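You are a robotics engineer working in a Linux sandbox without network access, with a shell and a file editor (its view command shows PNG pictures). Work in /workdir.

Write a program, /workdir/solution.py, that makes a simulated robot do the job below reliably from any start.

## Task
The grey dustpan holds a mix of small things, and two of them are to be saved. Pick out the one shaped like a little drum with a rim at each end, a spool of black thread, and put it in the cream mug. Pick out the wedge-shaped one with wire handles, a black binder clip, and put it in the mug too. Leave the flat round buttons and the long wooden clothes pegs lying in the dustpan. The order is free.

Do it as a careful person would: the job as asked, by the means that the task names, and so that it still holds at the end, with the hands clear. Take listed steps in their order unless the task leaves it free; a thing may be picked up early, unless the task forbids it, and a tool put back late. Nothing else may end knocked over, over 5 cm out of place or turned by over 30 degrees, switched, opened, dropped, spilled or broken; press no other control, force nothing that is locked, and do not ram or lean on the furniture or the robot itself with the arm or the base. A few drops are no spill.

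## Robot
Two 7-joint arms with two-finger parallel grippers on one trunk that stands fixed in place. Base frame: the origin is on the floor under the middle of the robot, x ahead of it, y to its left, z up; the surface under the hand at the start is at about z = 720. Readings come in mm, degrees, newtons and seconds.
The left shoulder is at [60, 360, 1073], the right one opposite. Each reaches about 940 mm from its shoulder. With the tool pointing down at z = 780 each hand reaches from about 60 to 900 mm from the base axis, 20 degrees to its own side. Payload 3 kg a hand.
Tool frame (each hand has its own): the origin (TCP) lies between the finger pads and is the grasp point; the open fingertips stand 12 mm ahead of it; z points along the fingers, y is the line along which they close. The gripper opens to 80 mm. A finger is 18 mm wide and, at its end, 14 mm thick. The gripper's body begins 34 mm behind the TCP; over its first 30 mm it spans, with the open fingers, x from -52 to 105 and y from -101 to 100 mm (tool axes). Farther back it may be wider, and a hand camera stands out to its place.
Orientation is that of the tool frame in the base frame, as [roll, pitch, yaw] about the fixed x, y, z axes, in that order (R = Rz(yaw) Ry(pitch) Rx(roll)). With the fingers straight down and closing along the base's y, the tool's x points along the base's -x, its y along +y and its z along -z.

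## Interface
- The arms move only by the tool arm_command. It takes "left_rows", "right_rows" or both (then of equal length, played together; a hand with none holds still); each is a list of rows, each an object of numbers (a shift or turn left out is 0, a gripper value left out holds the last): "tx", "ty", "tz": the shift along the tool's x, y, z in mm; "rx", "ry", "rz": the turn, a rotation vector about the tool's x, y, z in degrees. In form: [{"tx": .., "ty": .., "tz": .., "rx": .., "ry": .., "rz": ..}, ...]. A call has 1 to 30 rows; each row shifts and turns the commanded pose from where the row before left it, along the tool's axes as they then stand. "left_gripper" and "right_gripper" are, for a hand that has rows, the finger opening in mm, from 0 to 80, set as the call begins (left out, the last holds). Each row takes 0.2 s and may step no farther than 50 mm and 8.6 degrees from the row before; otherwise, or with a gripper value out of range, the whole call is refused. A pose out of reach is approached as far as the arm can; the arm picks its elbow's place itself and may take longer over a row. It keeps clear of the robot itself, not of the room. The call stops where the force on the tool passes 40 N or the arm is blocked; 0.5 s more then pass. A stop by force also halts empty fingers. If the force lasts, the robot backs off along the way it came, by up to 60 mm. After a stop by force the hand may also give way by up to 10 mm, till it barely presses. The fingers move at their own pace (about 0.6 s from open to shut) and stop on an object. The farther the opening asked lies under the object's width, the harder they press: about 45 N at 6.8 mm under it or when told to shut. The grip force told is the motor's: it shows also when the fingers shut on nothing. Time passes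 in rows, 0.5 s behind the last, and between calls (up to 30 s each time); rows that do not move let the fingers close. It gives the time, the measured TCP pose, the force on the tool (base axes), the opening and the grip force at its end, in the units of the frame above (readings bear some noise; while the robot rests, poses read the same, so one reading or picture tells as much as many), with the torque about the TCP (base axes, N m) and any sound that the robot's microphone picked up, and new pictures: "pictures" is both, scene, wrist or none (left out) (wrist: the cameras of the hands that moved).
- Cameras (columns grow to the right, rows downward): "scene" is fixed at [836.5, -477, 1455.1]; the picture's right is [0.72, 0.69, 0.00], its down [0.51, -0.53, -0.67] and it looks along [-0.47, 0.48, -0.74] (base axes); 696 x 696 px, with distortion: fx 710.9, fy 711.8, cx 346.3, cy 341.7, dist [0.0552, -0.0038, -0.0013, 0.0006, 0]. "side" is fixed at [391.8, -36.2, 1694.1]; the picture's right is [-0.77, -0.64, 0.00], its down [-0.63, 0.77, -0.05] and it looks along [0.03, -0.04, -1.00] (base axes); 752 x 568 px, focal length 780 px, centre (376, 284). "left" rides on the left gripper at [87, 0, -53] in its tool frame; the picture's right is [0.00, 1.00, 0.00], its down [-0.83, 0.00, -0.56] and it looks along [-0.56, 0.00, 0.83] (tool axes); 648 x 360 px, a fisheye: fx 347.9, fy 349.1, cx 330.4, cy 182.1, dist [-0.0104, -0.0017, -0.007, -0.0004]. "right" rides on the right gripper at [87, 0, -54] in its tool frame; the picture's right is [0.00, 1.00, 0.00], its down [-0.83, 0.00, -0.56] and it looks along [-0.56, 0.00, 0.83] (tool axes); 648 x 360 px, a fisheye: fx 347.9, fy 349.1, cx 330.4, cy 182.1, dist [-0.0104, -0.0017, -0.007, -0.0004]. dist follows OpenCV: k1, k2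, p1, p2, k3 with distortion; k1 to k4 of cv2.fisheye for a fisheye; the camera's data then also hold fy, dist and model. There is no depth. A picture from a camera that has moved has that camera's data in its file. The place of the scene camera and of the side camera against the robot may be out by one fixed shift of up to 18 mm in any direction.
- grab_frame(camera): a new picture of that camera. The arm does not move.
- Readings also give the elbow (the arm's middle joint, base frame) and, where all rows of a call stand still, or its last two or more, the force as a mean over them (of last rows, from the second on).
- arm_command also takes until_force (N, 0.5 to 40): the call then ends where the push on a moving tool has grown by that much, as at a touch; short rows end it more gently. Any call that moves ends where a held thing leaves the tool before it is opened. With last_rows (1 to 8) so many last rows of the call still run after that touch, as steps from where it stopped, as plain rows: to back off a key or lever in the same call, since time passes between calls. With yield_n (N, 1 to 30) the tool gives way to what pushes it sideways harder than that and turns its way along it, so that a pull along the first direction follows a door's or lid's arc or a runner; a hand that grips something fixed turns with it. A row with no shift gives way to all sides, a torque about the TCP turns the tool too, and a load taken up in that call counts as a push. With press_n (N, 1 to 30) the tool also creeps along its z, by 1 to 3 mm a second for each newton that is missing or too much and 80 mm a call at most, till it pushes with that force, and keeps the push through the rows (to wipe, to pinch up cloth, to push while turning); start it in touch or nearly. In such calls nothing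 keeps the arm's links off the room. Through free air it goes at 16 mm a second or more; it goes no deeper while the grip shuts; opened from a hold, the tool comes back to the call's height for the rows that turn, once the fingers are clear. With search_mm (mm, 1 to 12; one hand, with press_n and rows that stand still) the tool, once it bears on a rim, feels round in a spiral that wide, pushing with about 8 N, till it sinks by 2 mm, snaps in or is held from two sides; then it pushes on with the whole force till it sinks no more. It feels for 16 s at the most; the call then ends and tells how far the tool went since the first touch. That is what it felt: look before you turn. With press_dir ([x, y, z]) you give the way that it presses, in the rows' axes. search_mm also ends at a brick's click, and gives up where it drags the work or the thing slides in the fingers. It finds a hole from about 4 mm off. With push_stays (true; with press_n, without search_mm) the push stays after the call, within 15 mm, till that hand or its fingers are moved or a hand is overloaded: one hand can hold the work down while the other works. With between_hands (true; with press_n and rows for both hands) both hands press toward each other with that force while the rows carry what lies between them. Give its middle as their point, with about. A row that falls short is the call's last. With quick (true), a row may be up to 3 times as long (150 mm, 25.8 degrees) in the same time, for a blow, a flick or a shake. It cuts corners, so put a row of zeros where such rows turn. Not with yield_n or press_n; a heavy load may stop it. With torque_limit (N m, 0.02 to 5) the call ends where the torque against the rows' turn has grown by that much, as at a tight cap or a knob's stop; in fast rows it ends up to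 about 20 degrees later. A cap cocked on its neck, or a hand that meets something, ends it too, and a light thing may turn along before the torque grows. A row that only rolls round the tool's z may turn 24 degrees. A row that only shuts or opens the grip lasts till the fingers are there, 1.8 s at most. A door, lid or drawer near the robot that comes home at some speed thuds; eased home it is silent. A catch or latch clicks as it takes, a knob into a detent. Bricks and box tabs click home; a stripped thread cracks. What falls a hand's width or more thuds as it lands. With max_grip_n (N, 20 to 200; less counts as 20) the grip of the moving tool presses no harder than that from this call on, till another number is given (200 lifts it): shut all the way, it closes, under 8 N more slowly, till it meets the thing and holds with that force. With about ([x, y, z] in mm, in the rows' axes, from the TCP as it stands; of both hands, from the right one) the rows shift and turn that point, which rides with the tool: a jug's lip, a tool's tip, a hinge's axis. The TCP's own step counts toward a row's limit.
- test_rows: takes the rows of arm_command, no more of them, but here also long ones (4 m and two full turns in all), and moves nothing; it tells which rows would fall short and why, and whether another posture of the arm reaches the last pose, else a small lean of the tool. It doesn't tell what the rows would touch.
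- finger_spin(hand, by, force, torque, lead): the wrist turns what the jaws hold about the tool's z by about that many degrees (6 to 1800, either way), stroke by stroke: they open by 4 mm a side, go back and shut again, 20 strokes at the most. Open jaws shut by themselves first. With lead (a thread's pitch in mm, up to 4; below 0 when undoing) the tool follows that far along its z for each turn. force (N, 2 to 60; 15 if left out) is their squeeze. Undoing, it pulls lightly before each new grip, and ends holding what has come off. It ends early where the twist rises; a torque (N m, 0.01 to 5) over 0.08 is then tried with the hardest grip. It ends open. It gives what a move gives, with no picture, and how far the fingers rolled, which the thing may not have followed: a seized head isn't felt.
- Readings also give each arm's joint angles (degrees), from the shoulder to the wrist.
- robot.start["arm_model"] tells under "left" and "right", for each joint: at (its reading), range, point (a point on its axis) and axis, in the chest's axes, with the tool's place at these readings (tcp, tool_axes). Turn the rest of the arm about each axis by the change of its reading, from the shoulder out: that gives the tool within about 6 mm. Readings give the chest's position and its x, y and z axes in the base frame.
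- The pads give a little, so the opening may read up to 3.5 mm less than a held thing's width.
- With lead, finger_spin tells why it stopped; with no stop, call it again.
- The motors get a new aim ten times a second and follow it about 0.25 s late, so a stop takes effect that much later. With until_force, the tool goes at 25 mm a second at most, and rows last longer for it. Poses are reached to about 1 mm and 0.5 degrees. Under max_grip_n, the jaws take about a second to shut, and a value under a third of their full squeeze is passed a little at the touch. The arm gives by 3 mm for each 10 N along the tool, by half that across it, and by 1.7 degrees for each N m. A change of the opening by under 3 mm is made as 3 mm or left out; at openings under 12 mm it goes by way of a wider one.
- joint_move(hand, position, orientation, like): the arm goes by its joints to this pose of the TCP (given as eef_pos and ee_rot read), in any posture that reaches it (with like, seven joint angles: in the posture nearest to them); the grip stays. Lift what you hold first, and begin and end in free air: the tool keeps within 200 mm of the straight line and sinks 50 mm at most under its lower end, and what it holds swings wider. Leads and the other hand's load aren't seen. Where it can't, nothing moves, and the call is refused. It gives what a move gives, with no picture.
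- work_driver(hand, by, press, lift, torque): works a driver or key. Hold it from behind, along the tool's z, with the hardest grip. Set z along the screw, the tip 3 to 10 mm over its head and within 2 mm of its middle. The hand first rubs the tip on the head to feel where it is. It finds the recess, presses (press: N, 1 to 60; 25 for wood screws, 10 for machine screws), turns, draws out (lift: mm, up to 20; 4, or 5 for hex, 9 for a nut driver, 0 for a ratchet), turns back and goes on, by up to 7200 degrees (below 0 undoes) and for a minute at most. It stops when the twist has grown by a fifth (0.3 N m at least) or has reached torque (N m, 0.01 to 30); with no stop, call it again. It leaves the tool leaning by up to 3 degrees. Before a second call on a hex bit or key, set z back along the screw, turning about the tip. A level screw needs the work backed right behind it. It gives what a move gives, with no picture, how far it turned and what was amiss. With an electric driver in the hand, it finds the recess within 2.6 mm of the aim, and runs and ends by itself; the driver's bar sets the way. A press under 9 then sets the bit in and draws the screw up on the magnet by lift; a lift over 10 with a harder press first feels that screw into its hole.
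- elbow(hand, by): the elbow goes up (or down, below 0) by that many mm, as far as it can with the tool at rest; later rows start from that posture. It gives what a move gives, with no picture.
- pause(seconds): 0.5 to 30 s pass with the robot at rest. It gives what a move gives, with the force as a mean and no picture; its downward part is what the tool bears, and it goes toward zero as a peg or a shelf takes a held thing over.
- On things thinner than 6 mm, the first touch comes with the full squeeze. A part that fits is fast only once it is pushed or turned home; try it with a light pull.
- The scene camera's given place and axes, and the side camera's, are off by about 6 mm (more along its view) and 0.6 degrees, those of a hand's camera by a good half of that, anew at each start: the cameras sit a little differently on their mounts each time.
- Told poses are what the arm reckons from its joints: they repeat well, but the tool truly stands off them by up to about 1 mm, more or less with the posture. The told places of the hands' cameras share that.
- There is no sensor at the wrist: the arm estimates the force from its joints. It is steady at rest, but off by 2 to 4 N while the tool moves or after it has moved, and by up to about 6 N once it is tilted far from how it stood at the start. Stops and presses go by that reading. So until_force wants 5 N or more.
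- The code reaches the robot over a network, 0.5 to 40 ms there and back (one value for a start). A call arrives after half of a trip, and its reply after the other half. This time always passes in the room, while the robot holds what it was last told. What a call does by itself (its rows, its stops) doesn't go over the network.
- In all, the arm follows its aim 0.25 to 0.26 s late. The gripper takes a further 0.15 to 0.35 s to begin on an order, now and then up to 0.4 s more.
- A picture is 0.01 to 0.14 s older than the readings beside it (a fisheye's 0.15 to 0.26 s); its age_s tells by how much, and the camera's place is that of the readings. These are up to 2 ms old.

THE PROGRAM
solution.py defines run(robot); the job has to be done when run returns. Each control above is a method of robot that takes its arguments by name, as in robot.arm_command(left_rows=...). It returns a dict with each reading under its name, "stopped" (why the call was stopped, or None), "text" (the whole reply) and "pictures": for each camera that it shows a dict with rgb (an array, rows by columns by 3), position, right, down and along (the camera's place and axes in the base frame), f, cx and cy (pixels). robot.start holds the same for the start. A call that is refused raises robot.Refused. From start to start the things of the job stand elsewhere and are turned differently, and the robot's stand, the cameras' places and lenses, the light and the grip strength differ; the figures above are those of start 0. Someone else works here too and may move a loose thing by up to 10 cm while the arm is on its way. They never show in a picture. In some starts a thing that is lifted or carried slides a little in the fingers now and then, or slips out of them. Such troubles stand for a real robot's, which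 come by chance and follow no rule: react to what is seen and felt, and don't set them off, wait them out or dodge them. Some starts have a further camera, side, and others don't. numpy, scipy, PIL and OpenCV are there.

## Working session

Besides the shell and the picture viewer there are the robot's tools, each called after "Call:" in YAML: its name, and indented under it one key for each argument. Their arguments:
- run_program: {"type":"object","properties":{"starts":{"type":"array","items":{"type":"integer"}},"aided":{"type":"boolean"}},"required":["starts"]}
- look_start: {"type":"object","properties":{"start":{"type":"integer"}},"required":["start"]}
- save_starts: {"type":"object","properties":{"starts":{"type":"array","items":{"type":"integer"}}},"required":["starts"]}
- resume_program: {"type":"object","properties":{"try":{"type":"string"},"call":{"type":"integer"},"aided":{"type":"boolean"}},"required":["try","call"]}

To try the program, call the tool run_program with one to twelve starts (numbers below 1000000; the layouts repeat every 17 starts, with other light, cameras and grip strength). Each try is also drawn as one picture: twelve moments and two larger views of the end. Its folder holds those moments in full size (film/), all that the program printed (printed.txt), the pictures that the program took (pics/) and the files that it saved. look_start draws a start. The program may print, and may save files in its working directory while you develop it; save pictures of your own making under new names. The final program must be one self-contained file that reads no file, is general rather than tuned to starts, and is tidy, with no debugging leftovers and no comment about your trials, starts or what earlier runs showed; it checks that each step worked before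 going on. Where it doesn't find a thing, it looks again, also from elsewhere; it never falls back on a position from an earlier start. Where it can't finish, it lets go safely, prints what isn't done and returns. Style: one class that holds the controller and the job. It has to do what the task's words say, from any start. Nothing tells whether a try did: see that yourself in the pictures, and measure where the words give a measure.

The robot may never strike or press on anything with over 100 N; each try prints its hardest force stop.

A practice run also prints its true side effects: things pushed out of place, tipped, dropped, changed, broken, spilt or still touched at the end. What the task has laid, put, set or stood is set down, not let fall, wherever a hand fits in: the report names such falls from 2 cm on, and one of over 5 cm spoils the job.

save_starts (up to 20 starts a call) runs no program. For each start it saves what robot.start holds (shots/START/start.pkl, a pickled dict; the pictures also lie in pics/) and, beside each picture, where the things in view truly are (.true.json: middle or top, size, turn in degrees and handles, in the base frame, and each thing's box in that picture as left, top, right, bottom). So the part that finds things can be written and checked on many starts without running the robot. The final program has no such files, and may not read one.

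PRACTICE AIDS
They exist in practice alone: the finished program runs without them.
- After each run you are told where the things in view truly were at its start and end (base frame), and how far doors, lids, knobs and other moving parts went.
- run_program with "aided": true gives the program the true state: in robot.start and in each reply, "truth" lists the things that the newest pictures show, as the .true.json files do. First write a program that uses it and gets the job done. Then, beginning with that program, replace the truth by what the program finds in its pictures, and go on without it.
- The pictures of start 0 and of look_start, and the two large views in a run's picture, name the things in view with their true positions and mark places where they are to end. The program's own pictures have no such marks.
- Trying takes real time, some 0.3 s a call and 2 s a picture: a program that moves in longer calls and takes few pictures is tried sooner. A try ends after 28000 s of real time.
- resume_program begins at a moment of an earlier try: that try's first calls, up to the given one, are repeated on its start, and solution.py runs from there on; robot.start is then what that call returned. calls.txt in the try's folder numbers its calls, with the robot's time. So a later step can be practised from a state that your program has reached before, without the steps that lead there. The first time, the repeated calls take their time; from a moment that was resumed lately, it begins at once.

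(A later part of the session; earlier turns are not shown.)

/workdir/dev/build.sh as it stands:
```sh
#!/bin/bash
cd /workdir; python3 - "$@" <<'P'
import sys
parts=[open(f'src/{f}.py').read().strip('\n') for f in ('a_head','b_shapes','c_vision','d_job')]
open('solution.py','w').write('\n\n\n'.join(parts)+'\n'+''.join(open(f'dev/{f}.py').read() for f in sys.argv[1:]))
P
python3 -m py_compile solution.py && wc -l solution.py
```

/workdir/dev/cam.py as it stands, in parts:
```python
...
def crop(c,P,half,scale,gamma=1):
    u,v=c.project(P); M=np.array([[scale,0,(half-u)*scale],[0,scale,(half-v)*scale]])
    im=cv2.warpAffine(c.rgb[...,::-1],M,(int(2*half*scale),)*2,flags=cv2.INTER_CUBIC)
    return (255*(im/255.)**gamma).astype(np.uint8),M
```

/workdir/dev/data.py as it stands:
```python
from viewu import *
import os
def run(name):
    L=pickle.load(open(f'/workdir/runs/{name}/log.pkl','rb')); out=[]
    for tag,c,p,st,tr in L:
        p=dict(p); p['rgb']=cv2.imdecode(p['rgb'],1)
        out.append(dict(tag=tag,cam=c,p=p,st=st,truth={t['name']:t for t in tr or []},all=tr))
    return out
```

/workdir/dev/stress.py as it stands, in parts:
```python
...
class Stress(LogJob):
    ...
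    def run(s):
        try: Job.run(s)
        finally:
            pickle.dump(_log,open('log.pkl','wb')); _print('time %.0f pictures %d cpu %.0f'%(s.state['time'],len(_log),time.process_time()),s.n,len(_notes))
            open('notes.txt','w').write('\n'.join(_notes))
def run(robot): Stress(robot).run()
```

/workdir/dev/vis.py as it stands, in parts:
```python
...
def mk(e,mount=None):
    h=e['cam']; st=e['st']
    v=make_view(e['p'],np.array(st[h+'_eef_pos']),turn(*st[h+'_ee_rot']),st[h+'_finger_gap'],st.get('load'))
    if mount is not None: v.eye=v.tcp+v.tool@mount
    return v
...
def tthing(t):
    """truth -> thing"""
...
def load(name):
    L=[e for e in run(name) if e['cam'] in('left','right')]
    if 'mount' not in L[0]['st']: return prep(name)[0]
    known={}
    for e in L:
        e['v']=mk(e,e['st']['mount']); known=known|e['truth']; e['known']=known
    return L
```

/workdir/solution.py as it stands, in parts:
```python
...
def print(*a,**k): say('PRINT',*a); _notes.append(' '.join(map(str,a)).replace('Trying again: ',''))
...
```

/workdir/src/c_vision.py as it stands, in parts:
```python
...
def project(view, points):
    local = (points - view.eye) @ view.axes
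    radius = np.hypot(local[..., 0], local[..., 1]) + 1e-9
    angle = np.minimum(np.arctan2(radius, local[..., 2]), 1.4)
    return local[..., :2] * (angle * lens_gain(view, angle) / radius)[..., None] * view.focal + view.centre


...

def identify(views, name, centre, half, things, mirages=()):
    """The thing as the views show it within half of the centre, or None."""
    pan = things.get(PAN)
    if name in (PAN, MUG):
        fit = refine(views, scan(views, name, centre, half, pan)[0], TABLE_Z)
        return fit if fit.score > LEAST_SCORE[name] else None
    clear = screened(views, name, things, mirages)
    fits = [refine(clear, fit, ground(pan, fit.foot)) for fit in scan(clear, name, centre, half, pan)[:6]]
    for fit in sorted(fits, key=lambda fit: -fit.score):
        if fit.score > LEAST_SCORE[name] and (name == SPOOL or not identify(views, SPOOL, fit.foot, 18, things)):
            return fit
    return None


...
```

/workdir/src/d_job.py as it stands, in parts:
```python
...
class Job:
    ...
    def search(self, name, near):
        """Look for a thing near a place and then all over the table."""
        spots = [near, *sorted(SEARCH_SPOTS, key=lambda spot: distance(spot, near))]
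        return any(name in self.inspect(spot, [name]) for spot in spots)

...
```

```bash
cd /workdir && sed -i "s/^def say(\*a): print(.*/def say(*a): _txt.write(' '.join(map(str,('%.1f'%_job[0].state['time'],*a)))+'\\\\n'); _txt.flush()/" dev/log_job.py && grep -n "^def say" dev/log_job.py && dev/build.sh log_job stress && cat > dev/smoke.py <<'P'
# replays recorded pictures by nearest pose; catches plain coding errors
import sys,os,pickle,numpy as np,cv2
from scipy.spatial.transform import Rotation as Ro
L=pickle.load(open('/workdir/runs/009_start15/log.pkl','rb'))
os.makedirs('/tmp/smoke',exist_ok=True); os.chdir('/tmp/smoke')
class Robot:
    class Refused(Exception): pass
    def __init__(s):
        s.st=dict(L[0][3]); s.st.update(stopped=None,left_eef_pos=[590,160,1075],right_eef_pos=[520,-240,1064],left_ee_rot=[180,0,180],right_ee_rot=[180,0,180]); s.start=dict(s.st); s.n=0; s.k=0; s.w=[31,16.6]
    def arm_command(s,**k):
        s.n+=1
        if s.n>int(sys.argv[1]): print('smoke ok'); os._exit(0)
        for h in('left','right'):
            p=np.array(s.st[h+'_eef_pos'],float); R=Ro.from_euler('xyz',s.st[h+'_ee_rot'],degrees=True)
            for r in k.get(h+'_rows',[]):
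                p=p+R.apply([r.get(a,0) for a in('tx','ty','tz')]); R=R*Ro.from_rotvec([r.get(a,0) for a in('rx','ry','rz')],degrees=True)
            s.st[h+'_eef_pos']=p; s.st[h+'_ee_rot']=R.as_euler('xyz',degrees=True)
            if h+'_gripper' in k: s.st[h+'_finger_gap']=k[h+'_gripper'] or (31 if p[2]<745 else 16.6)
        return dict(s.st)
    def pause(s,seconds): return dict(s.st)
    def grab_frame(s,camera):
        R=Ro.from_euler('xyz',s.st[camera+'_ee_rot'],degrees=True)
        d=lambda i:np.linalg.norm(np.array(L[i][3][camera+'_eef_pos'])-s.st[camera+'_eef_pos'])+100*(Ro.from_euler('xyz',L[i][3][camera+'_ee_rot'],degrees=True)*R.inv()).magnitude()+1e4*(L[i][1]!=camera)+.5*abs(i-s.k)
        s.k=min(range(len(L)),key=d); p=dict(L[s.k][2]); p['rgb']=cv2.imdecode(p['rgb'],1)
        return dict(s.st,pictures={camera:p},truth=L[s.k][4])
G={}; exec(compile(open('/workdir/solution.py').read(),'solution.py','exec'),G); G['run'](Robot())
P
OMP_NUM_THREADS=1 python3 -u dev/smoke.py 45 2>&1 | tail -5; grep -E "DROP|TRUTH|PRINT" /tmp/smoke/log.txt | head
```

```text
6:def say(*a): _txt.write(' '.join(map(str,('%.1f'%_job[0].state['time'],*a)))+'\n'); _txt.flush()
1063 solution.py
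smoke ok
4.5 TRUTH binder clip [650.0, 90.0, 732.0] yaw 90.0 tilt 0 [723.0, 741.0]
4.5 DROP binder clip 1 pan [626.  32. 885.] 0
4.5 TRUTH binder clip [650.0, 90.0, 732.0] yaw 90.0 tilt 0 [723.0, 741.0]
4.5 PRINT Trying again: there is no room for the fingers at the binder clip.
4.5 TRUTH binder clip [650.0, 90.0, 732.0] yaw 90.0 tilt 0 [723.0, 741.0]
4.5 DROP binder clip 2 lip [546. -56. 795.] 0
```

Call:
run_program:
  starts: [16,1,3,5,6,8]
  aided: true

```text
start 16: the program ran to its end; ended at 1357 s after 479 calls; force stops 1, the hardest at 40 N; side effects: none; picture: runs/011_start16/film.png
truly, at the start (base frame, mm): thread spool middle [590.0, 110.0, 745.0], turned 90.0 degrees; mug middle [638.0, -209.0, 767.0], turned -171.0 degrees; binder clip middle [650.0, 190.0, 732.0], turned 90.0 degrees; clothes peg middle [580.0, 231.0, 729.0], turned 90.0 degrees; marker pen middle [400.0, -240.0, 729.0], turned 102.0 degrees; button middle [580.0, 180.0, 726.0], turned 90.0 degrees; dustpan middle [658.0, 150.0, 752.0], turned 180.0 degrees; tape dispenser middle [390.0, -50.0, 756.0], turned 82.0 degrees; button middle [570.0, 60.0, 726.0], turned 90.0 degrees; clothes peg middle [660.0, 70.0, 728.0], turned 90.0 degrees; button middle [650.0, 130.0, 725.0], turned 90.0 degrees
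truly, at the end (base frame, mm): thread spool middle [644.0, -206.0, 741.0], turned -173.0 degrees; mug middle [638.0, -209.0, 767.0], turned -171.0 degrees; binder clip middle [658.0, -207.0, 735.0], turned 110.0 degrees; marker pen middle [400.0, -240.0, 729.0], turned 102.0 degrees; clothes peg middle [574.0, 239.0, 729.0], turned 93.0 degrees
truly, parts that move: M pouch zip pull turns from 0 (shut) to 175 (open) degrees: -0 at the start, -0 to -0 on the way, -0 at the end; M pouch zip slider slides from 191 (shut) to 0 (open) mm: 0 at the start, 0 to 0 on the way, 0 at the end; L pouch zip pull turns from 0 (shut) to 175 (open) degrees: -0 at the start, -0 to -0 on the way, -0 at the end; L pouch zip slider slides from 191 (shut) to 0 (open) mm: 0 at the start, 0 to 0 on the way, 0 at the end
time 1357 pictures 166 cpu 310 {'binder clip': 6, 'spool': 4} 19

start 1: the program ran to its end; ended at 1806 s after 722 calls; force stops 0; side effects: button tipped; picture: runs/011_start1/film.png
truly, at the start (base frame, mm): thread spool middle [590.0, 60.0, 745.0], turned 90.0 degrees; mug middle [614.0, -165.0, 767.0], turned -150.0 degrees; binder clip middle [650.0, 140.0, 732.0], turned 90.0 degrees; clothes peg middle [580.0, 181.0, 729.0], turned 90.0 degrees; button middle [580.0, 130.0, 726.0], turned 90.0 degrees; dustpan middle [658.0, 100.0, 752.0], turned -180.0 degrees; marker pen middle [400.0, -290.0, 729.0], turned 102.0 degrees; tape dispenser middle [390.0, -100.0, 756.0], turned 82.0 degrees; button middle [650.0, 80.0, 725.0], turned 90.0 degrees; button middle [570.0, 10.0, 726.0], turned 90.0 degrees; clothes peg middle [660.0, 20.0, 728.0], turned 90.0 degrees
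truly, at the end (base frame, mm): thread spool middle [596.0, -83.0, 734.0], turned -18.0 degrees; mug middle [615.0, -160.0, 767.0], turned -138.0 degrees; binder clip middle [669.0, -85.0, 728.0], turned -94.0 degrees; marker pen middle [400.0, -290.0, 729.0], turned 102.0 degrees
truly, parts that move: M pouch zip pull turns from 0 (shut) to 175 (open) degrees: -0 at the start, -0 to -0 on the way, -0 at the end; M pouch zip slider slides from 191 (shut) to 0 (open) mm: 0 at the start, 0 to 0 on the way, 0 at the end
time 1806 pictures 289 cpu 257 {'binder clip': 2, 'spool': 1} 34

start 3: the program ran to its end; ended at 1650 s after 539 calls; force stops 0; side effects: none; picture: runs/011_start3/film.png
truly, at the start (base frame, mm): thread spool middle [590.0, 110.0, 745.0], turned 90.0 degrees; mug middle [690.0, -229.0, 767.0], turned -143.0 degrees; binder clip middle [650.0, 190.0, 732.0], turned 90.0 degrees; clothes peg middle [580.0, 231.0, 729.0], turned 90.0 degrees; button middle [580.0, 180.0, 726.0], turned 90.0 degrees; dustpan middle [658.0, 150.0, 752.0], turned -180.0 degrees; button middle [650.0, 130.0, 725.0], turned 90.0 degrees; button middle [570.0, 60.0, 726.0], turned 90.0 degrees; clothes peg middle [660.0, 70.0, 728.0], turned 90.0 degrees; tape dispenser middle [390.0, -50.0, 756.0], turned 82.0 degrees; marker pen middle [400.0, -240.0, 729.0], turned 102.0 degrees
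truly, at the end (base frame, mm): thread spool middle [425.0, -705.0, 744.0], turned 44.0 degrees; mug middle [690.0, -229.0, 767.0], turned -143.0 degrees; binder clip middle [494.0, 114.0, 731.0], turned 22.0 degrees; marker pen middle [400.0, -240.0, 729.0], turned 102.0 degrees; clothes peg middle [592.0, 241.0, 729.0], turned 94.0 degrees
truly, parts that move: M pouch zip pull turns from 0 (shut) to 175 (open) degrees: -0 at the start, -0 to -0 on the way, -0 at the end; M pouch zip slider slides from 191 (shut) to 0 (open) mm: 0 at the start, 0 to 0 on the way, 0 at the end; L pouch zip pull turns from 0 (shut) to 175 (open) degrees: -0 at the start, -0 to -0 on the way, -0 at the end; L pouch zip slider slides from 191 (shut) to 0 (open) mm: 0 at the start, 0 to 0 on the way, 0 at the end
time 1650 pictures 195 cpu 499 {'binder clip': 4, 'spool': 1} 16

start 5: the program ran to its end; ended at 3035 s after 1059 calls; force stops 0; side effects: none; picture: runs/011_start5/film.png
truly, at the start (base frame, mm): thread spool middle [590.0, 60.0, 745.0], turned 90.0 degrees; mug middle [554.0, -229.0, 767.0], turned 141.0 degrees; binder clip middle [650.0, 140.0, 732.0], turned 90.0 degrees; clothes peg middle [580.0, 181.0, 729.0], turned 90.0 degrees; button middle [580.0, 130.0, 726.0], turned 90.0 degrees; dustpan middle [658.0, 100.0, 752.0], turned -180.0 degrees; marker pen middle [400.0, -290.0, 729.0], turned 102.0 degrees
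truly, at the end (base frame, mm): thread spool middle [392.0, 16.0, 734.0], turned 47.0 degrees; mug middle [554.0, -230.0, 767.0], turned 141.0 degrees; binder clip middle [686.0, 21.0, 748.0], turned -90.0 degrees; marker pen middle [400.0, -290.0, 729.0], turned 102.0 degrees
truly, parts that move: M pouch zip pull turns from 0 (shut) to 175 (open) degrees: -0 at the start, -0 to -0 on the way, -0 at the end; M pouch zip slider slides from 191 (shut) to 0 (open) mm: 0 at the start, 0 to 0 on the way, 0 at the end; L pouch zip pull turns from 0 (shut) to 175 (open) degrees: -0 at the start, -0 to -0 on the way, -0 at the end; L pouch zip slider slides from 191 (shut) to 0 (open) mm: 0 at the start, 0 to 0 on the way, 0 at the end
time 3035 pictures 385 cpu 703 {'binder clip': 2, 'spool': 1} 41

start 6: the program ran to its end; ended at 744 s after 302 calls; force stops 0; side effects: none; picture: runs/011_start6/film.png
truly, at the start (base frame, mm): thread spool middle [540.0, 60.0, 745.0], turned 90.0 degrees; mug middle [600.0, -212.0, 767.0], turned 5.0 degrees; binder clip middle [600.0, 140.0, 732.0], turned 90.0 degrees; clothes peg middle [530.0, 181.0, 729.0], turned 90.0 degrees; button middle [530.0, 130.0, 726.0], turned 90.0 degrees; dustpan middle [608.0, 100.0, 752.0], turned -180.0 degrees; button middle [600.0, 80.0, 725.0], turned 90.0 degrees; clothes peg middle [610.0, 20.0, 728.0], turned 90.0 degrees; button middle [520.0, 10.0, 726.0], turned 90.0 degrees; marker pen middle [350.0, -290.0, 729.0], turned 102.0 degrees
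truly, at the end (base frame, mm): thread spool middle [675.0, 196.0, 734.0], turned -174.0 degrees; mug middle [600.0, -212.0, 767.0], turned 5.0 degrees; binder clip middle [570.0, -120.0, 745.0], turned -160.0 degrees; marker pen middle [350.0, -290.0, 729.0], turned 102.0 degrees; clothes peg middle [529.0, 183.0, 729.0], turned 90.0 degrees
truly, parts that move: M pouch zip slider slides from 191 (shut) to 0 (open) mm: 0 at the start, 0 to 0 on the way, 0 at the end; M pouch zip pull turns from 0 (shut) to 175 (open) degrees: -0 at the start, -0 to -0 on the way, -0 at the end; L pouch zip pull turns from 0 (shut) to 175 (open) degrees: -0 at the start, -0 to -0 on the way, -0 at the end; L pouch zip slider slides from 191 (shut) to 0 (open) mm: 0 at the start, 0 to 0 on the way, 0 at the end
time 744 pictures 113 cpu 103 {'binder clip': 1, 'spool': 3} 12

start 8: the program ran to its end; ended at 1664 s after 550 calls; force stops 0; side effects: clothes peg was pushed out of place; picture: runs/011_start8/film.png
truly, at the start (base frame, mm): thread spool middle [540.0, 60.0, 745.0], turned 90.0 degrees; mug middle [612.0, -240.0, 767.0], turned -1.0 degrees; binder clip middle [600.0, 140.0, 732.0], turned 90.0 degrees; clothes peg middle [530.0, 181.0, 729.0], turned 90.0 degrees; button middle [530.0, 130.0, 726.0], turned 90.0 degrees; marker pen middle [350.0, -290.0, 729.0], turned 102.0 degrees; dustpan middle [608.0, 100.0, 752.0], turned 180.0 degrees; tape dispenser middle [340.0, -100.0, 756.0], turned 82.0 degrees; button middle [600.0, 80.0, 725.0], turned 90.0 degrees; button middle [520.0, 10.0, 726.0], turned 90.0 degrees; clothes peg middle [610.0, 20.0, 728.0], turned 90.0 degrees
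truly, at the end (base frame, mm): thread spool middle [628.0, 22.0, 742.0], turned -175.0 degrees; mug middle [612.0, -240.0, 767.0], turned -1.0 degrees; binder clip middle [618.0, 82.0, 732.0], turned -178.0 degrees; marker pen middle [350.0, -290.0, 729.0], turned 102.0 degrees; clothes peg middle [460.0, 188.0, 730.0], turned 9.0 degrees
truly, parts that move: M pouch zip pull turns from 0 (shut) to 175 (open) degrees: -0 at the start, -0 to -0 on the way, -0 at the end; M pouch zip slider slides from 191 (shut) to 0 (open) mm: 0 at the start, 0 to 0 on the way, 0 at the end; L pouch zip pull turns from 0 (shut) to 175 (open) degrees: -0 at the start, -0 to -0 on the way, -0 at the end; L pouch zip slider slides from 191 (shut) to 0 (open) mm: 0 at the start, 0 to 0 on the way, 0 at the end
time 1664 pictures 218 cpu 500 {'binder clip': 1, 'spool': 2} 38
```

```bash
cd /workdir/runs && for s in 16 1 3 5 6 8; do echo "== $s"; python3 - <<P
import itertools
L=open('011_start$s/notes.txt').read().split('\n')
print(' '.join((f'{k[:48]}'+(f' x{n}' if n>1 else '')) for k,n in ((k,len(list(g))) for k,g in itertools.groupby(L))))
P
done
```

```text
== 16
the binder clip seems to have moved. | pan: | table: | corner: | lip: the binder clip isn't where it seemed to be. x2 | table: the binder clip seems to have moved. the top of the binder clip wasn't felt. x3 | pan: | lip: | table: x2 | pan: the mug has moved. The spool and the binder clip are in the mug.
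== 1
| wall: | table: x2 the spool seems to have moved. the top of the spool wasn't felt. x10 the spool seems to have moved. the top of the spool wasn't felt. x18 Not done: the spool has not been seen in the mug
== 3
| pan: the fingers met something beside the binder clip x4 | wall: | table: | lip: the binder clip isn't where it seemed to be. x5 | wall: Not done: the binder clip has not been seen in t Not done: the spool has not been seen in the mug
== 5
the binder clip seems to have moved. | table: | wall: the binder clip isn't where it seemed to be. the binder clip slipped out of the fingers. the binder clip seems to have moved. the binder clip isn't where it seemed to be. x5 | wall: the top of the spool wasn't felt. something is in the way to the spool. the spool seems to have moved. the top of the spool wasn't felt. x3 the spool seems to have moved. the top of the spool wasn't felt. x16 the spool seems to have moved. the top of the spool wasn't felt. x2 something is in the way to the spool. the top of the spool wasn't felt. Not done: the spool has not been seen in the mug
== 6
| table: | pan: | corner: the spool seems to have moved. | wall: the spool seems to have moved. the top of the spool wasn't felt. x5 Not done: the spool has not been seen in the mug
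== 8
the binder clip seems to have moved. | wall: there is no room for the fingers at the binder c x32 | pan: | corner: Not done: the binder clip has not been seen in t Not done: the spool has not been seen in the mug
```

```bash
cd /workdir/dev && cat > ep.py <<'P'
import sys,re
# condensed log: ep.py run [t0 t1]
t0,t1=(float(sys.argv[2]),float(sys.argv[3])) if len(sys.argv)>2 else (0,1e9)
last=None
for l in open(f'/workdir/runs/{sys.argv[1]}/log.txt'):
    t=float(l.split()[0]) if l[0].isdigit() else 0
    if not t0<=t<=t1: continue
    if ' move ' in l and 'STOP' not in l and 'OFF' not in l: continue
    if re.search(r'identify (dustpan|mug)|half 18 -> None|camera_mount|choose_release|half 110 -> spool',l): continue
    l=re.sub(r' \(\d+\.\ds\)','',l.rstrip()); l=l.replace('binder clip','clip').replace('identify ','').replace("'",'').replace('Trying again: ','').replace('PRINT','!!')
    l=re.sub(r'\s+',' ',l); l=re.sub(r'recheck view (\d+) .* ->',r'recheck \1 ->',l); l=re.sub(r'(\d+)\.\d\b(?=[ ,\]])',r'\1',l)
    print(l[:150])
P
python3 ep.py 011_start16 | head -120
```

```text
9 spool views [0, 1] half 165 -> spool0 [590 109 723] yaw 0 score 0.70
9 clip views [0, 1] half 165 -> clip0 [665 190. 723] yaw -1 score 0.57
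35 TRUTH clip [650, 190, 732] yaw 90 tilt 0 [723, 741]
50 clip views [4, 5, 6] half 25 -> clip0 [665 190 723] yaw 0 score 0.62
50 GRASP {hand: left, tcp: [666, 190, 738], yaw: 0, pitch: 0, width: 32, opening: 46, cost: 0.4}
60 recheck 7 -> None 0.12
60 !! the clip seems to have moved.
69 clip views [8, 9] half 165 -> clip0 [668. 220 723] yaw 3 score 0.56
69 TRUTH clip [652, 219, 732] yaw 94 tilt 0 [723, 741]
89 clip views [10, 11, 12] half 25 -> clip0 [667 220 723] yaw 4 score 0.63
89 GRASP {hand: left, tcp: [641, 218, 737], yaw: 4, pitch: 0, width: 13, opening: 27, cost: 6.4}
99 recheck 13 -> clip0 [667 219 723] yaw 4 score 0.54
104 grip 0 13 28.5
112 DROP clip 1 pan [653. 218. 885.] -25
115 grip 50 50 0.1
122 clip views [14, 15] half 165 -> clip0 [650 221 723] yaw 280 score 0.60
122 TRUTH clip [647, 238, 732] yaw 11 tilt 0 [723, 741]
143 clip views [16, 17, 18] half 25 -> clip0 [649 222 723] yaw 281 score 0.70
143 choose_drag {hand: left, tcp: [649, 222, 752], yaw: -78, pitch: 0, cost: 2, shift: [-24, -41, 0]}
143 choose_drag None
155 recheck 19 -> clip0 [649 223 723] yaw 282 score 0.57
158 left move [649 222 747] None 0 err 5 0 gap 0 F [-0, -0, 1] STOP
172 clip views [20, 21] half 165 -> clip0 [630 196 723] yaw 275 score 0.58
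172 TRUTH clip [628, 211, 732] yaw 7 tilt 0 [723, 741]
193 clip views [22, 23, 24] half 25 -> clip0 [630 195 723] yaw 277 score 0.71
193 GRASP {hand: left, tcp: [630, 194, 738], yaw: -83, pitch: 0, width: 32, opening: 46, cost: 1.9}
205 recheck 25 -> clip0 [629 196 723] yaw 278 score 0.62
210 grip 0 31 28.8
217 DROP clip 2 table [626. -55. 885.] 0
220 grip 50 50 0.1
224 left move [ 430. 470. 1050.] 0 0 err 3 0 gap 50 F [-1, 1, -1] OFF
231 clip views [26, 27] half 165 -> clip0 [563 -66 720. ] yaw 241 score 0.68
231 TRUTH clip [572, -52, 728] yaw -29 tilt 0 [720, 737]
254 clip views [28, 29, 30] half 25 -> clip0 [564 -65 720. ] yaw 241 score 0.67
254 GRASP {hand: right, tcp: [563, -66, 734], yaw: 61, pitch: 0, width: 32, opening: 46, cost: 0.2}
265 recheck 31 -> clip0 [564 -66 720. ] yaw 241 score 0.68
271 grip 0 31 28.8
278 DROP clip 3 corner [654. 46. 795.] 0
280 grip 50 50 0.0
294 clip views [32, 33] half 165 -> clip0 [634 71 723] yaw 9 score 0.56
294 TRUTH clip [619, 68, 732] yaw 100 tilt 0 [723, 741]
319 clip views [34, 35, 36] half 25 -> clip0 [634. 71. 723] yaw 9 score 0.55
319 choose_drag {hand: right, tcp: [634, 71, 752], yaw: 9, pitch: 0, cost: 1, shift: [-9, 15, 0]}
319 choose_drag {hand: left, tcp: [634, 71, 752], yaw: 9, pitch: 0, cost: 1, shift: [-9, 15, 0]}
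328 recheck 37 -> clip0 [633 71 723] yaw 10 score 0.62
331 right move [634. 71 747] None 0 err 5 0 gap 0 F [0, -0, 0] STOP
347 clip views [38, 39] half 165 -> clip0 [626 88. 723] yaw 11 score 0.61
347 TRUTH clip [610, 85, 732] yaw 100 tilt 0 [724, 741]
374 clip views [40, 41, 42] half 25 -> clip0 [625 87 723] yaw 10 score 0.64
374 GRASP {hand: right, tcp: [626, 87, 738], yaw: 9, pitch: 0, width: 32, opening: 46, cost: 0.5}
384 recheck 43 -> clip0 [622 88. 723] yaw 10 score 0.56
389 grip 0 31 29.5
398 DROP clip 4 lip [482. 173. 795.] 0
401 grip 50 50 0.1
414 clip views [44, 45] half 165 -> clip0 [501 43 721] yaw 85 score 0.44
414 TRUTH clip [499, 155, 732] yaw -135 tilt 7 [720, 744]
439 clip views [46, 47, 48] half 25 -> None
439 !! the clip isnt where it seemed to be.
451 clip views [49, 50] half 165 -> None
468 clip views [51, 52] half 165 -> None
484 clip views [53, 54] half 165 -> clip2 [523 45. 723. ] yaw 257 score 0.54
484 TRUTH clip [499, 155, 732] yaw -135 tilt 7 [720, 744]
508 clip views [55, 56, 57] half 25 -> None
508 !! the clip isnt where it seemed to be.
520 clip views [58, 59] half 165 -> None
538 clip views [60, 61] half 165 -> None
554 clip views [62, 63] half 165 -> clip0 [487 166 720] yaw 134 score 0.45
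554 TRUTH clip [499, 155, 732] yaw -135 tilt 7 [720, 744]
581 clip views [64, 65, 66] half 25 -> clip0 [487. 166 720] yaw 136 score 0.43
581 GRASP {hand: right, tcp: [486, 167, 736], yaw: 136, pitch: -12, width: 32, opening: 46, cost: 2.4}
594 recheck 67 -> clip0 [487 167 720] yaw 136 score 0.53
597 right move [486 167 736] 136 -12 err 2 0 gap 45 F [0, 0, 0] STOP
601 grip 0 31 29.0
608 DROP clip 5 table [606. -67. 885.] -25
610 grip 50 50 0.1
613 recheck 68 -> mug0 [ 655 -205 720. ] yaw 184 score 0.61
613 mug_content view 68 {spool: 0, clip: 48}
617 recheck 69 -> mug0 [ 656 -206 720. ] yaw 190 score 0.73
617 mug_content view 69 {spool: 0, clip: 0}
625 clip views [70, 71] half 165 -> clip0 [ 611 -116 720. ] yaw 66 score 0.70
625 TRUTH clip [606, -130, 728] yaw 155 tilt 0 [720, 737]
646 clip views [72, 73, 74] half 25 -> clip0 [ 612 -115 720. ] yaw 65 score 0.72
646 choose_drag {hand: right, tcp: [512, -69, 756], yaw: 155, pitch: 30, cost: 10, shift: [-8, 47, 0]}
646 choose_drag {hand: left, tcp: [512, -69, 756], yaw: -204, pitch: 30, cost: 9, shift: [24, 41, 0]}
661 recheck 75 -> None 0.00
661 !! the clip seems to have moved.
670 recheck 76 -> mug0 [ 655 -205 720. ] yaw 107 score 0.61
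670 mug_content view 76 {spool: 0, clip: 54}
673 recheck 77 -> mug0 [ 657 -206 720. ] yaw 107 score 0.63
673 mug_content view 77 {spool: 0, clip: 0}
682 clip views [78, 79] half 165 -> clip0 [ 611 -116 720. ] yaw 64 score 0.65
682 TRUTH clip [606, -130, 728] yaw 155 tilt 0 [720, 737]
703 clip views [80, 81, 82] half 25 -> clip0 [ 612. -115 720. ] yaw 65 score 0.72
703 choose_drag {hand: right, tcp: [512, -69, 756], yaw: 155, pitch: 30, cost: 10, shift: [-8, 47, 0]}
703 choose_drag {hand: left, tcp: [512, -69, 756], yaw: -204, pitch: 30, cost: 9, shift: [8, 47, 0]}
718 recheck 83 -> KEPT 0.00
721 !! the top of the clip wasnt felt.
730 recheck 84 -> mug0 [ 655 -205 720. ] yaw 121 score 0.59
730 mug_content view 84 {spool: 0, clip: 9}
734 recheck 85 -> mug0 [ 657. -206 720. ] yaw 119 score 0.62
734 mug_content view 85 {spool: 0, clip: 0}
742 clip views [86, 87] half 165 -> clip0 [ 611 -116 720. ] yaw 65 score 0.63
742 TRUTH clip [606, -130, 728] yaw 155 tilt 0 [720, 737]
763 clip views [88, 89, 90] half 25 -> clip0 [ 611 -115 720. ] yaw 65 score 0.71
763 choose_drag {hand: right, tcp: [500, -94, 745], yaw: 155, pitch: 30, cost: 10, shift: [-8, 47, 0]}
763 choose_drag {hand: left, tcp: [500, -94, 745], yaw: -204, pitch: 30, cost: 9, shift: [24, 41, 0]}
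778 recheck 91 -> KEPT 0.00
781 !! the top of the clip wasnt felt.
790 recheck 92 -> mug0 [ 655 -206 720. ] yaw 124 score 0.59
790 mug_content view 92 {spool: 0, clip: 57}
794 recheck 93 -> mug0 [ 657. -206 720. ] yaw 121 score 0.62
794 mug_content view 93 {spool: 0, clip: 0}
803 clip views [94, 95] half 165 -> clip0 [ 611 -116 720. ] yaw 64 score 0.65
803 TRUTH clip [606, -130, 728] yaw 155 tilt 0 [720, 737]
823 clip views [96, 97, 98] half 25 -> clip0 [ 612 -115 720. ] yaw 65 score 0.71
823 choose_drag {hand: right, tcp: [497, -178, 745], yaw: 200, pitch: 30, cost: 10, shift: [-8, 47, 0]}
823 choose_drag {hand: left, tcp: [497, -178, 745], yaw: -160, pitch: 30, cost: 10, shift: [-8, 47, 0]}
839 recheck 99 -> KEPT 0.00
843 !! the top of the clip wasnt felt.
853 recheck 100 -> mug0 [ 655 -206 720. ] yaw 121 score 0.59
```

```bash
cd /workdir/dev && grep -h "mug_content" ../runs/011_start*/log.txt | awk '{print $6,$9}' | tr -d ',}' | tr '\n' ';' | cut -c1-900; echo; python3 ep.py 011_start1 100 330 | grep -v "^.* grip 50" | cut -c1-130; echo; python3 ep.py 011_start6 60 130| cut -c1-130
```

```text
0 219;0 228;0 15;0 195;0 15;0 234;0 18;0 235;0 33;0 235;0 12;0 207;0 21;0 246;0 9;0 199;0 24;0 204;0 39;0 208;0 27;0 233;0 39;0 241;0 39;0 220;0 21;0 204;0 36;0 240;0 39;0 182;0 18;0 186;0 18;0 211;0 36;0 218;0 12;0 227;0 36;0 229;0 36;0 242;0 30;0 249;0 9;0 238;0 0;0 231;0 27;0 231;0 24;0 243;0 0;0 217;0 26;0 242;0 39;0 244;0 36;0 246;0 30;0 244;0 9;0 205;0 33;0 48;0 0;0 54;0 0;0 9;0 0;0 57;0 0;0 9;0 0;0 0;0 0;0 602;284 630;0 0;0 0;0 0;0 0;0 453;0 196;0 216;0 21;0 36;0 24;

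112 clip views [10, 11, 12] half 25 -> clip0 [590 4. 723] yaw 234 score 0.65
112 choose_drag {hand: right, tcp: [590, 4, 752], yaw: 99, pitch: 0, cost: 9, shift: [3, 17, 0]}
112 choose_drag {hand: left, tcp: [590, 4, 752], yaw: -80, pitch: 0, cost: 9, shift: [3, 17, 0]}
123 recheck 13 -> clip0 [591 3 723] yaw 234 score 0.71
126 right move [590 3 747] None 0 err 5 0 gap 0 F [1, -1, 0] STOP
142 clip views [14, 15] half 165 -> clip0 [593 22 723] yaw 234 score 0.61
142 TRUTH clip [604, 34, 732] yaw -35 tilt 0 [724, 741]
167 clip views [16, 17, 18] half 25 -> clip0 [594 20 723] yaw 235 score 0.68
167 GRASP {hand: right, tcp: [593, 20, 739], yaw: 54, pitch: -12, width: 32, opening: 46, cost: 9.0}
178 recheck 19 -> clip0 [594 20 723] yaw 235 score 0.77
183 grip 0 31 26.8
191 DROP clip 2 table [601. -55. 885.] 0
196 recheck 20 -> mug0 [ 628 -156 720. ] yaw 210 score 0.70
196 mug_content view 20 {spool: 0, clip: 219}
196 TRUTH spool [590, 60, 745] yaw 90 tilt 0 [724, 767]
207 spool views [21, 22, 23] half 25 -> spool0 [590 59 723] yaw 0 score 0.75
207 GRASP {hand: right, tcp: [590, 59, 756], yaw: 45, pitch: 0, width: 28, opening: 42, cost: 0.2}
215 recheck 24 -> spool0 [590 59 723] yaw 0 score 0.74
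221 grip 0 16 26.6
228 DROP spool 1 table [645. -59. 885.] 0
233 recheck 25 -> mug0 [ 628 -156 720. ] yaw 210 score 0.71
233 mug_content view 25 {spool: 0, clip: 228}
237 recheck 26 -> mug0 [ 629 -156 720. ] yaw 210 score 0.75
237 mug_content view 26 {spool: 0, clip: 15}
245 spool views [27, 28] half 165 -> spool1 [600 -85. 720. ] yaw 72 score 0.65
245 TRUTH spool [601, -84, 734] yaw -18 tilt 90 [714, 754]
259 spool views [29, 30, 31] half 25 -> spool1 [601 -84 720. ] yaw 72 score 0.60
259 choose_drag {hand: right, tcp: [603, -89, 761], yaw: -63, pitch: 15, cost: 15, shift: [-48, 0, 0]}
259 choose_drag {hand: left, tcp: [603, -89, 761], yaw: -63, pitch: 15, cost: 15, shift: [-48, 0, 0]}
266 recheck 32 -> spool1 [600 -83 720. ] yaw 71 score 0.62
269 right move [603 -89 756] None 0 err 2 0 gap 0 F [-0, 1, -0] STOP
280 recheck 33 -> mug0 [ 628 -154 720. ] yaw 212 score 0.64
280 mug_content view 33 {spool: 0, clip: 195}
284 recheck 34 -> mug0 [ 629 -154 720. ] yaw 215 score 0.76
284 mug_content view 34 {spool: 0, clip: 15}
292 spool views [35, 36] half 165 -> spool1 [599 -84 720. ] yaw 72 score 0.61
292 TRUTH spool [600, -84, 734] yaw -18 tilt 90 [714, 754]
306 spool views [37, 38, 39] half 25 -> spool1 [599 -84 720. ] yaw 71 score 0.60
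306 choose_drag {hand: right, tcp: [634, 20, 767], yaw: 71, pitch: 30, cost: 16, shift: [-45, -16, 0]}
306 choose_drag {hand: left, tcp: [495, -49, 767], yaw: -198, pitch: 30, cost: 16, shift: [-48, 0, 0]}
316 recheck 40 -> None 0.00
316 !! the spool seems to have moved.
322 recheck 41 -> mug0 [ 628 -154 720. ] yaw 215 score 0.69
322 mug_content view 41 {spool: 0, clip: 234}
325 recheck 42 -> mug0 [ 629 -154 720. ] yaw 216 score 0.76
325 mug_content view 42 {spool: 0, clip: 18}

61 grip 0 31 29.1
69 DROP clip 1 table [562. -84. 885.] 0
71 grip 50 50 0.0
76 recheck 8 -> mug0 [ 581 -213 720. ] yaw 5 score 0.69
76 mug_content view 8 {spool: 0, clip: 196}
76 TRUTH spool [540, 60, 745] yaw 90 tilt 0 [724, 767]
87 spool views [9, 10, 11] half 25 -> spool0 [539 60 723] yaw 0 score 0.75
87 GRASP {hand: right, tcp: [539, 60, 756], yaw: 45, pitch: 0, width: 28, opening: 42, cost: 0.2}
96 recheck 12 -> spool0 [540 60 723] yaw 0 score 0.75
101 grip 0 16 28.3
107 DROP spool 1 pan [508. 161. 885.] -25
110 grip 50 49 0.0
121 spool views [13, 14] half 165 -> spool1 [558. 146 723] yaw 156 score 0.58
121 TRUTH spool [557, 147, 742] yaw -84 tilt 105 [719, 766]
```

```bash
cd /workdir/dev && python3 ep.py 011_start3 60 1000 | grep -vE "grip 50|half 165 -> None" | cut -c1-125 | head -80
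```

```text
60 recheck 7 -> clip0 [663 190 723] yaw 0 score 0.45
65 grip 0 31 24.3
72 DROP clip 1 pan [577. 212. 885.] 0
81 clip views [8, 9] half 165 -> clip0 [567 240 723] yaw 324 score 0.58
81 TRUTH clip [555, 248, 734] yaw 55 tilt 3 [724, 743]
108 clip views [10, 11, 12] half 25 -> clip0 [566 239 723] yaw 324 score 0.57
108 choose_drag {hand: right, tcp: [562, 233, 752], yaw: -35, pitch: 0, cost: 5, shift: [-30, -10, 0]}
108 choose_drag {hand: left, tcp: [566, 239, 752], yaw: -35, pitch: 0, cost: 1, shift: [-30, -10, 0]}
117 recheck 13 -> clip0 [566 240 723] yaw 325 score 0.64
120 right move [562 234 747] None 0 err 4 0 gap 0 F [-0, 0, 0] STOP
123 right move [532 223 751] None 0 err 8 0 gap 0 F [-0, 2, 2] OFF
136 clip views [14, 15] half 165 -> clip0 [567 237 723] yaw 320 score 0.60
136 TRUTH clip [556, 247, 733] yaw 50 tilt 1 [724, 742]
162 clip views [16, 17, 18] half 25 -> clip0 [566 236 723] yaw 320 score 0.56
162 choose_drag {hand: right, tcp: [559, 235, 752], yaw: 4, pitch: 0, cost: 5, shift: [-30, -10, 0]}
162 choose_drag {hand: left, tcp: [566, 236, 752], yaw: 4, pitch: 0, cost: 1, shift: [-30, -10, 0]}
172 recheck 19 -> clip0 [565 236 723] yaw 319 score 0.57
175 right move [559 236. 747] None 0 err 4 0 gap 0 F [0, 2, 2] STOP
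178 right move [528 225 752] None 0 err 5 0 gap 0 F [0, 1, 0] OFF
191 clip views [20, 21] half 165 -> clip0 [567 237 723] yaw 319 score 0.60
191 TRUTH clip [557, 247, 733] yaw 49 tilt 0 [724, 741]
217 clip views [22, 23, 24] half 25 -> clip0 [567 236 723] yaw 319 score 0.56
217 choose_drag {hand: right, tcp: [560, 235, 752], yaw: 48, pitch: 0, cost: 5, shift: [-30, -10, 0]}
217 choose_drag {hand: left, tcp: [567, 236, 752], yaw: 48, pitch: 0, cost: 1, shift: [-30, -10, 0]}
228 recheck 25 -> clip0 [566 235 723] yaw 318 score 0.59
231 right move [559 235 747] None 0 err 5 0 gap 0 F [0, 2, 1] STOP
234 right move [531 224 752] None 0 err 4 0 gap 0 F [0, 1, 1] OFF
247 clip views [26, 27] half 165 -> clip0 [565 235 723] yaw 314 score 0.65
247 TRUTH clip [555, 247, 733] yaw 43 tilt 0 [724, 741]
275 clip views [28, 29, 30] half 25 -> clip0 [564 234 723] yaw 314 score 0.57
275 choose_drag {hand: right, tcp: [557, 234, 752], yaw: 88, pitch: 0, cost: 5, shift: [-30, -10, 0]}
275 choose_drag {hand: left, tcp: [564, 234, 752], yaw: -91, pitch: 0, cost: 1, shift: [-30, -10, 0]}
286 recheck 31 -> clip0 [565 233 723] yaw 312 score 0.55
289 right move [558 234 747] None 0 err 4 0 gap 0 F [1, 1, 2] STOP
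305 clip views [32, 33] half 165 -> clip0 [562 233 723] yaw 310 score 0.65
305 TRUTH clip [554, 245, 733] yaw 39 tilt 0 [724, 741]
331 clip views [34, 35, 36] half 25 -> clip0 [562 233. 723] yaw 310 score 0.60
331 choose_drag {hand: right, tcp: [539, 250, 741], yaw: 84, pitch: 0, cost: 4, shift: [-16, -6, 0]}
331 choose_drag {hand: left, tcp: [544, 254, 741], yaw: 84, pitch: 0, cost: 1, shift: [-16, -6, 0]}
344 recheck 37 -> clip0 [562 231 723] yaw 309 score 0.59
347 right move [539 249 736] None 0 err 6 0 gap 0 F [2, 1, 2] STOP
349 right move [522 243 743. ] None 0 err 3 0 gap 0 F [0, 2, 1] OFF
356 right move [ 430. -470. 1050.] 0 0 err 5 0 gap 0 F [2, 1, 0] OFF
362 clip views [38, 39] half 165 -> clip0 [562. 233 723] yaw 309 score 0.65
362 TRUTH clip [553, 245, 733] yaw 38 tilt 0 [724, 741]
388 clip views [40, 41, 42] half 25 -> clip0 [561 231 723] yaw 308 score 0.60
388 choose_drag {hand: right, tcp: [543, 247, 741], yaw: -6, pitch: 0, cost: 4, shift: [-18, 0, 0]}
388 choose_drag {hand: left, tcp: [551, 253, 741], yaw: 83, pitch: 0, cost: 3, shift: [-18, 0, 0]}
397 recheck 43 -> clip0 [560 232 723] yaw 308 score 0.63
400 right move [542 247 736] None 0 err 8 0 gap 0 F [0, 1, 0] STOP
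402 right move [525. 247 744] None 0 err 4 0 gap 0 F [1, 2, 3] OFF
416 clip views [44, 45] half 165 -> clip0 [560 231 723] yaw 306 score 0.64
416 TRUTH clip [552, 244, 733] yaw 35 tilt 0 [724, 741]
435 right move [560 231 885. ] 130 0 err 4 0 gap 79 F [2, 1, 0] OFF
443 clip views [46, 47, 48] half 25 -> clip0 [559 230 723] yaw 305 score 0.61
443 choose_drag {hand: right, tcp: [558, 223, 752], yaw: 34, pitch: 0, cost: 4, shift: [-18, 0, 0]}
443 choose_drag {hand: left, tcp: [550, 252, 741], yaw: 79, pitch: 0, cost: 3, shift: [-18, 0, 0]}
454 recheck 49 -> clip0 [558 230 723] yaw 303 score 0.57
457 right move [558. 223 747] None 0 err 5 0 gap 0 F [1, 0, 2] STOP
473 clip views [50, 51] half 165 -> clip0 [550 230 723] yaw 295 score 0.64
473 TRUTH clip [545, 245, 733] yaw 23 tilt 0 [724, 741]
497 clip views [52, 53, 54] half 25 -> clip0 [550 229 723] yaw 293 score 0.64
497 GRASP {hand: right, tcp: [548, 233, 738], yaw: 113, pitch: 0, width: 32, opening: 40, cost: 20.4}
509 recheck 55 -> clip0 [551 228 723] yaw 293 score 0.66
511 right move [549 232 738. ] 113 0 err 7 0 gap 39 F [2, 0, 0] STOP
513 !! the fingers met something beside the clip.
526 clip views [56, 57] half 165 -> clip0 [551 232 723] yaw 294 score 0.62
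526 TRUTH clip [546, 246, 733] yaw 23 tilt 0 [724, 741]
552 clip views [58, 59, 60] half 25 -> clip0 [551 230 723] yaw 293 score 0.65
552 GRASP {hand: right, tcp: [549, 234, 738], yaw: 113, pitch: 0, width: 32, opening: 40, cost: 22.9}
564 recheck 61 -> clip0 [552 230 723] yaw 293 score 0.67
567 right move [550. 234 738. ] 113 0 err 7 0 gap 39 F [0, 1, 0] STOP
568 !! the fingers met something beside the clip.
581 clip views [62, 63] half 165 -> clip0 [552 233 723] yaw 294 score 0.62
581 TRUTH clip [547, 247, 733] yaw 23 tilt 0 [724, 741]
606 clip views [64, 65, 66] half 25 -> clip0 [551 231 723] yaw 293 score 0.66
606 GRASP {hand: right, tcp: [550, 235, 738], yaw: 113, pitch: 0, width: 32, opening: 46, cost: 33.4}
618 recheck 67 -> clip0 [552 231. 723] yaw 293 score 0.66
621 right move [550 235 738. ] 113 0 err 7 0 gap 46 F [1, 0, -0] STOP
622 !! the fingers met something beside the clip.
```

```bash
cd /workdir/dev && cat > crop.py <<'P'
from vis import *
# crop.py name half run:idx ...   (name: truth name to centre on)
name,half=sys.argv[1].replace('_',' '),int(sys.argv[2]); ims=[]; C={}
for a in sys.argv[3:]:
    r,i=a.split(':')[:2]; n=a.split(':')[2].replace('_',' ') if a.count(':')>1 else name
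    if r not in C: C={r:run(r)}
    L=C[r]; e=L[int(i)]; K={}
    for x in L[:int(i)+1]: K|=x['truth']
    v=mk(e,e['st']['mount']); c=np.array(K[n]['centre'],float) if n!='mug' else tthing(K[n]).foot+[0,0,40]
    u,w=project(v,c); s=150/half
    im=cv2.warpAffine(e['p']['rgb'][...,::-1],np.array([[s,0,150-s*u],[0,s,150-s*w]]),(300,300),flags=cv2.INTER_CUBIC)
    im=(255*(im/255.)**.8).astype(np.uint8); cv2.putText(im,a[4:].replace('start','')[:12]+' '+e['tag'][:5],(2,12),0,.45,(0,255,0),1); ims.append(im)
while len(ims)%5 and len(ims)>5: ims.append(ims[0]*0)
cv2.imwrite('m.png',np.vstack([np.hstack(ims[i:i+5]) for i in range(0,len(ims),5)]))
P
python3 crop.py mug 95 011_start1:20 011_start1:26 011_start6:8 011_start16:68 009_start13:18 011_start3:11:binder_clip 011_start3:13:binder_clip 011_start3:55:binder_clip 011_start16:44:binder_clip 011_start16:65:binder_clip 011_start16:64:binder_clip 011_start16:66:binder_clip 011_start16:67:binder_clip 011_start16:45:binder_clip 011_start6:13:thread_spool
```

```text
(no output)
```

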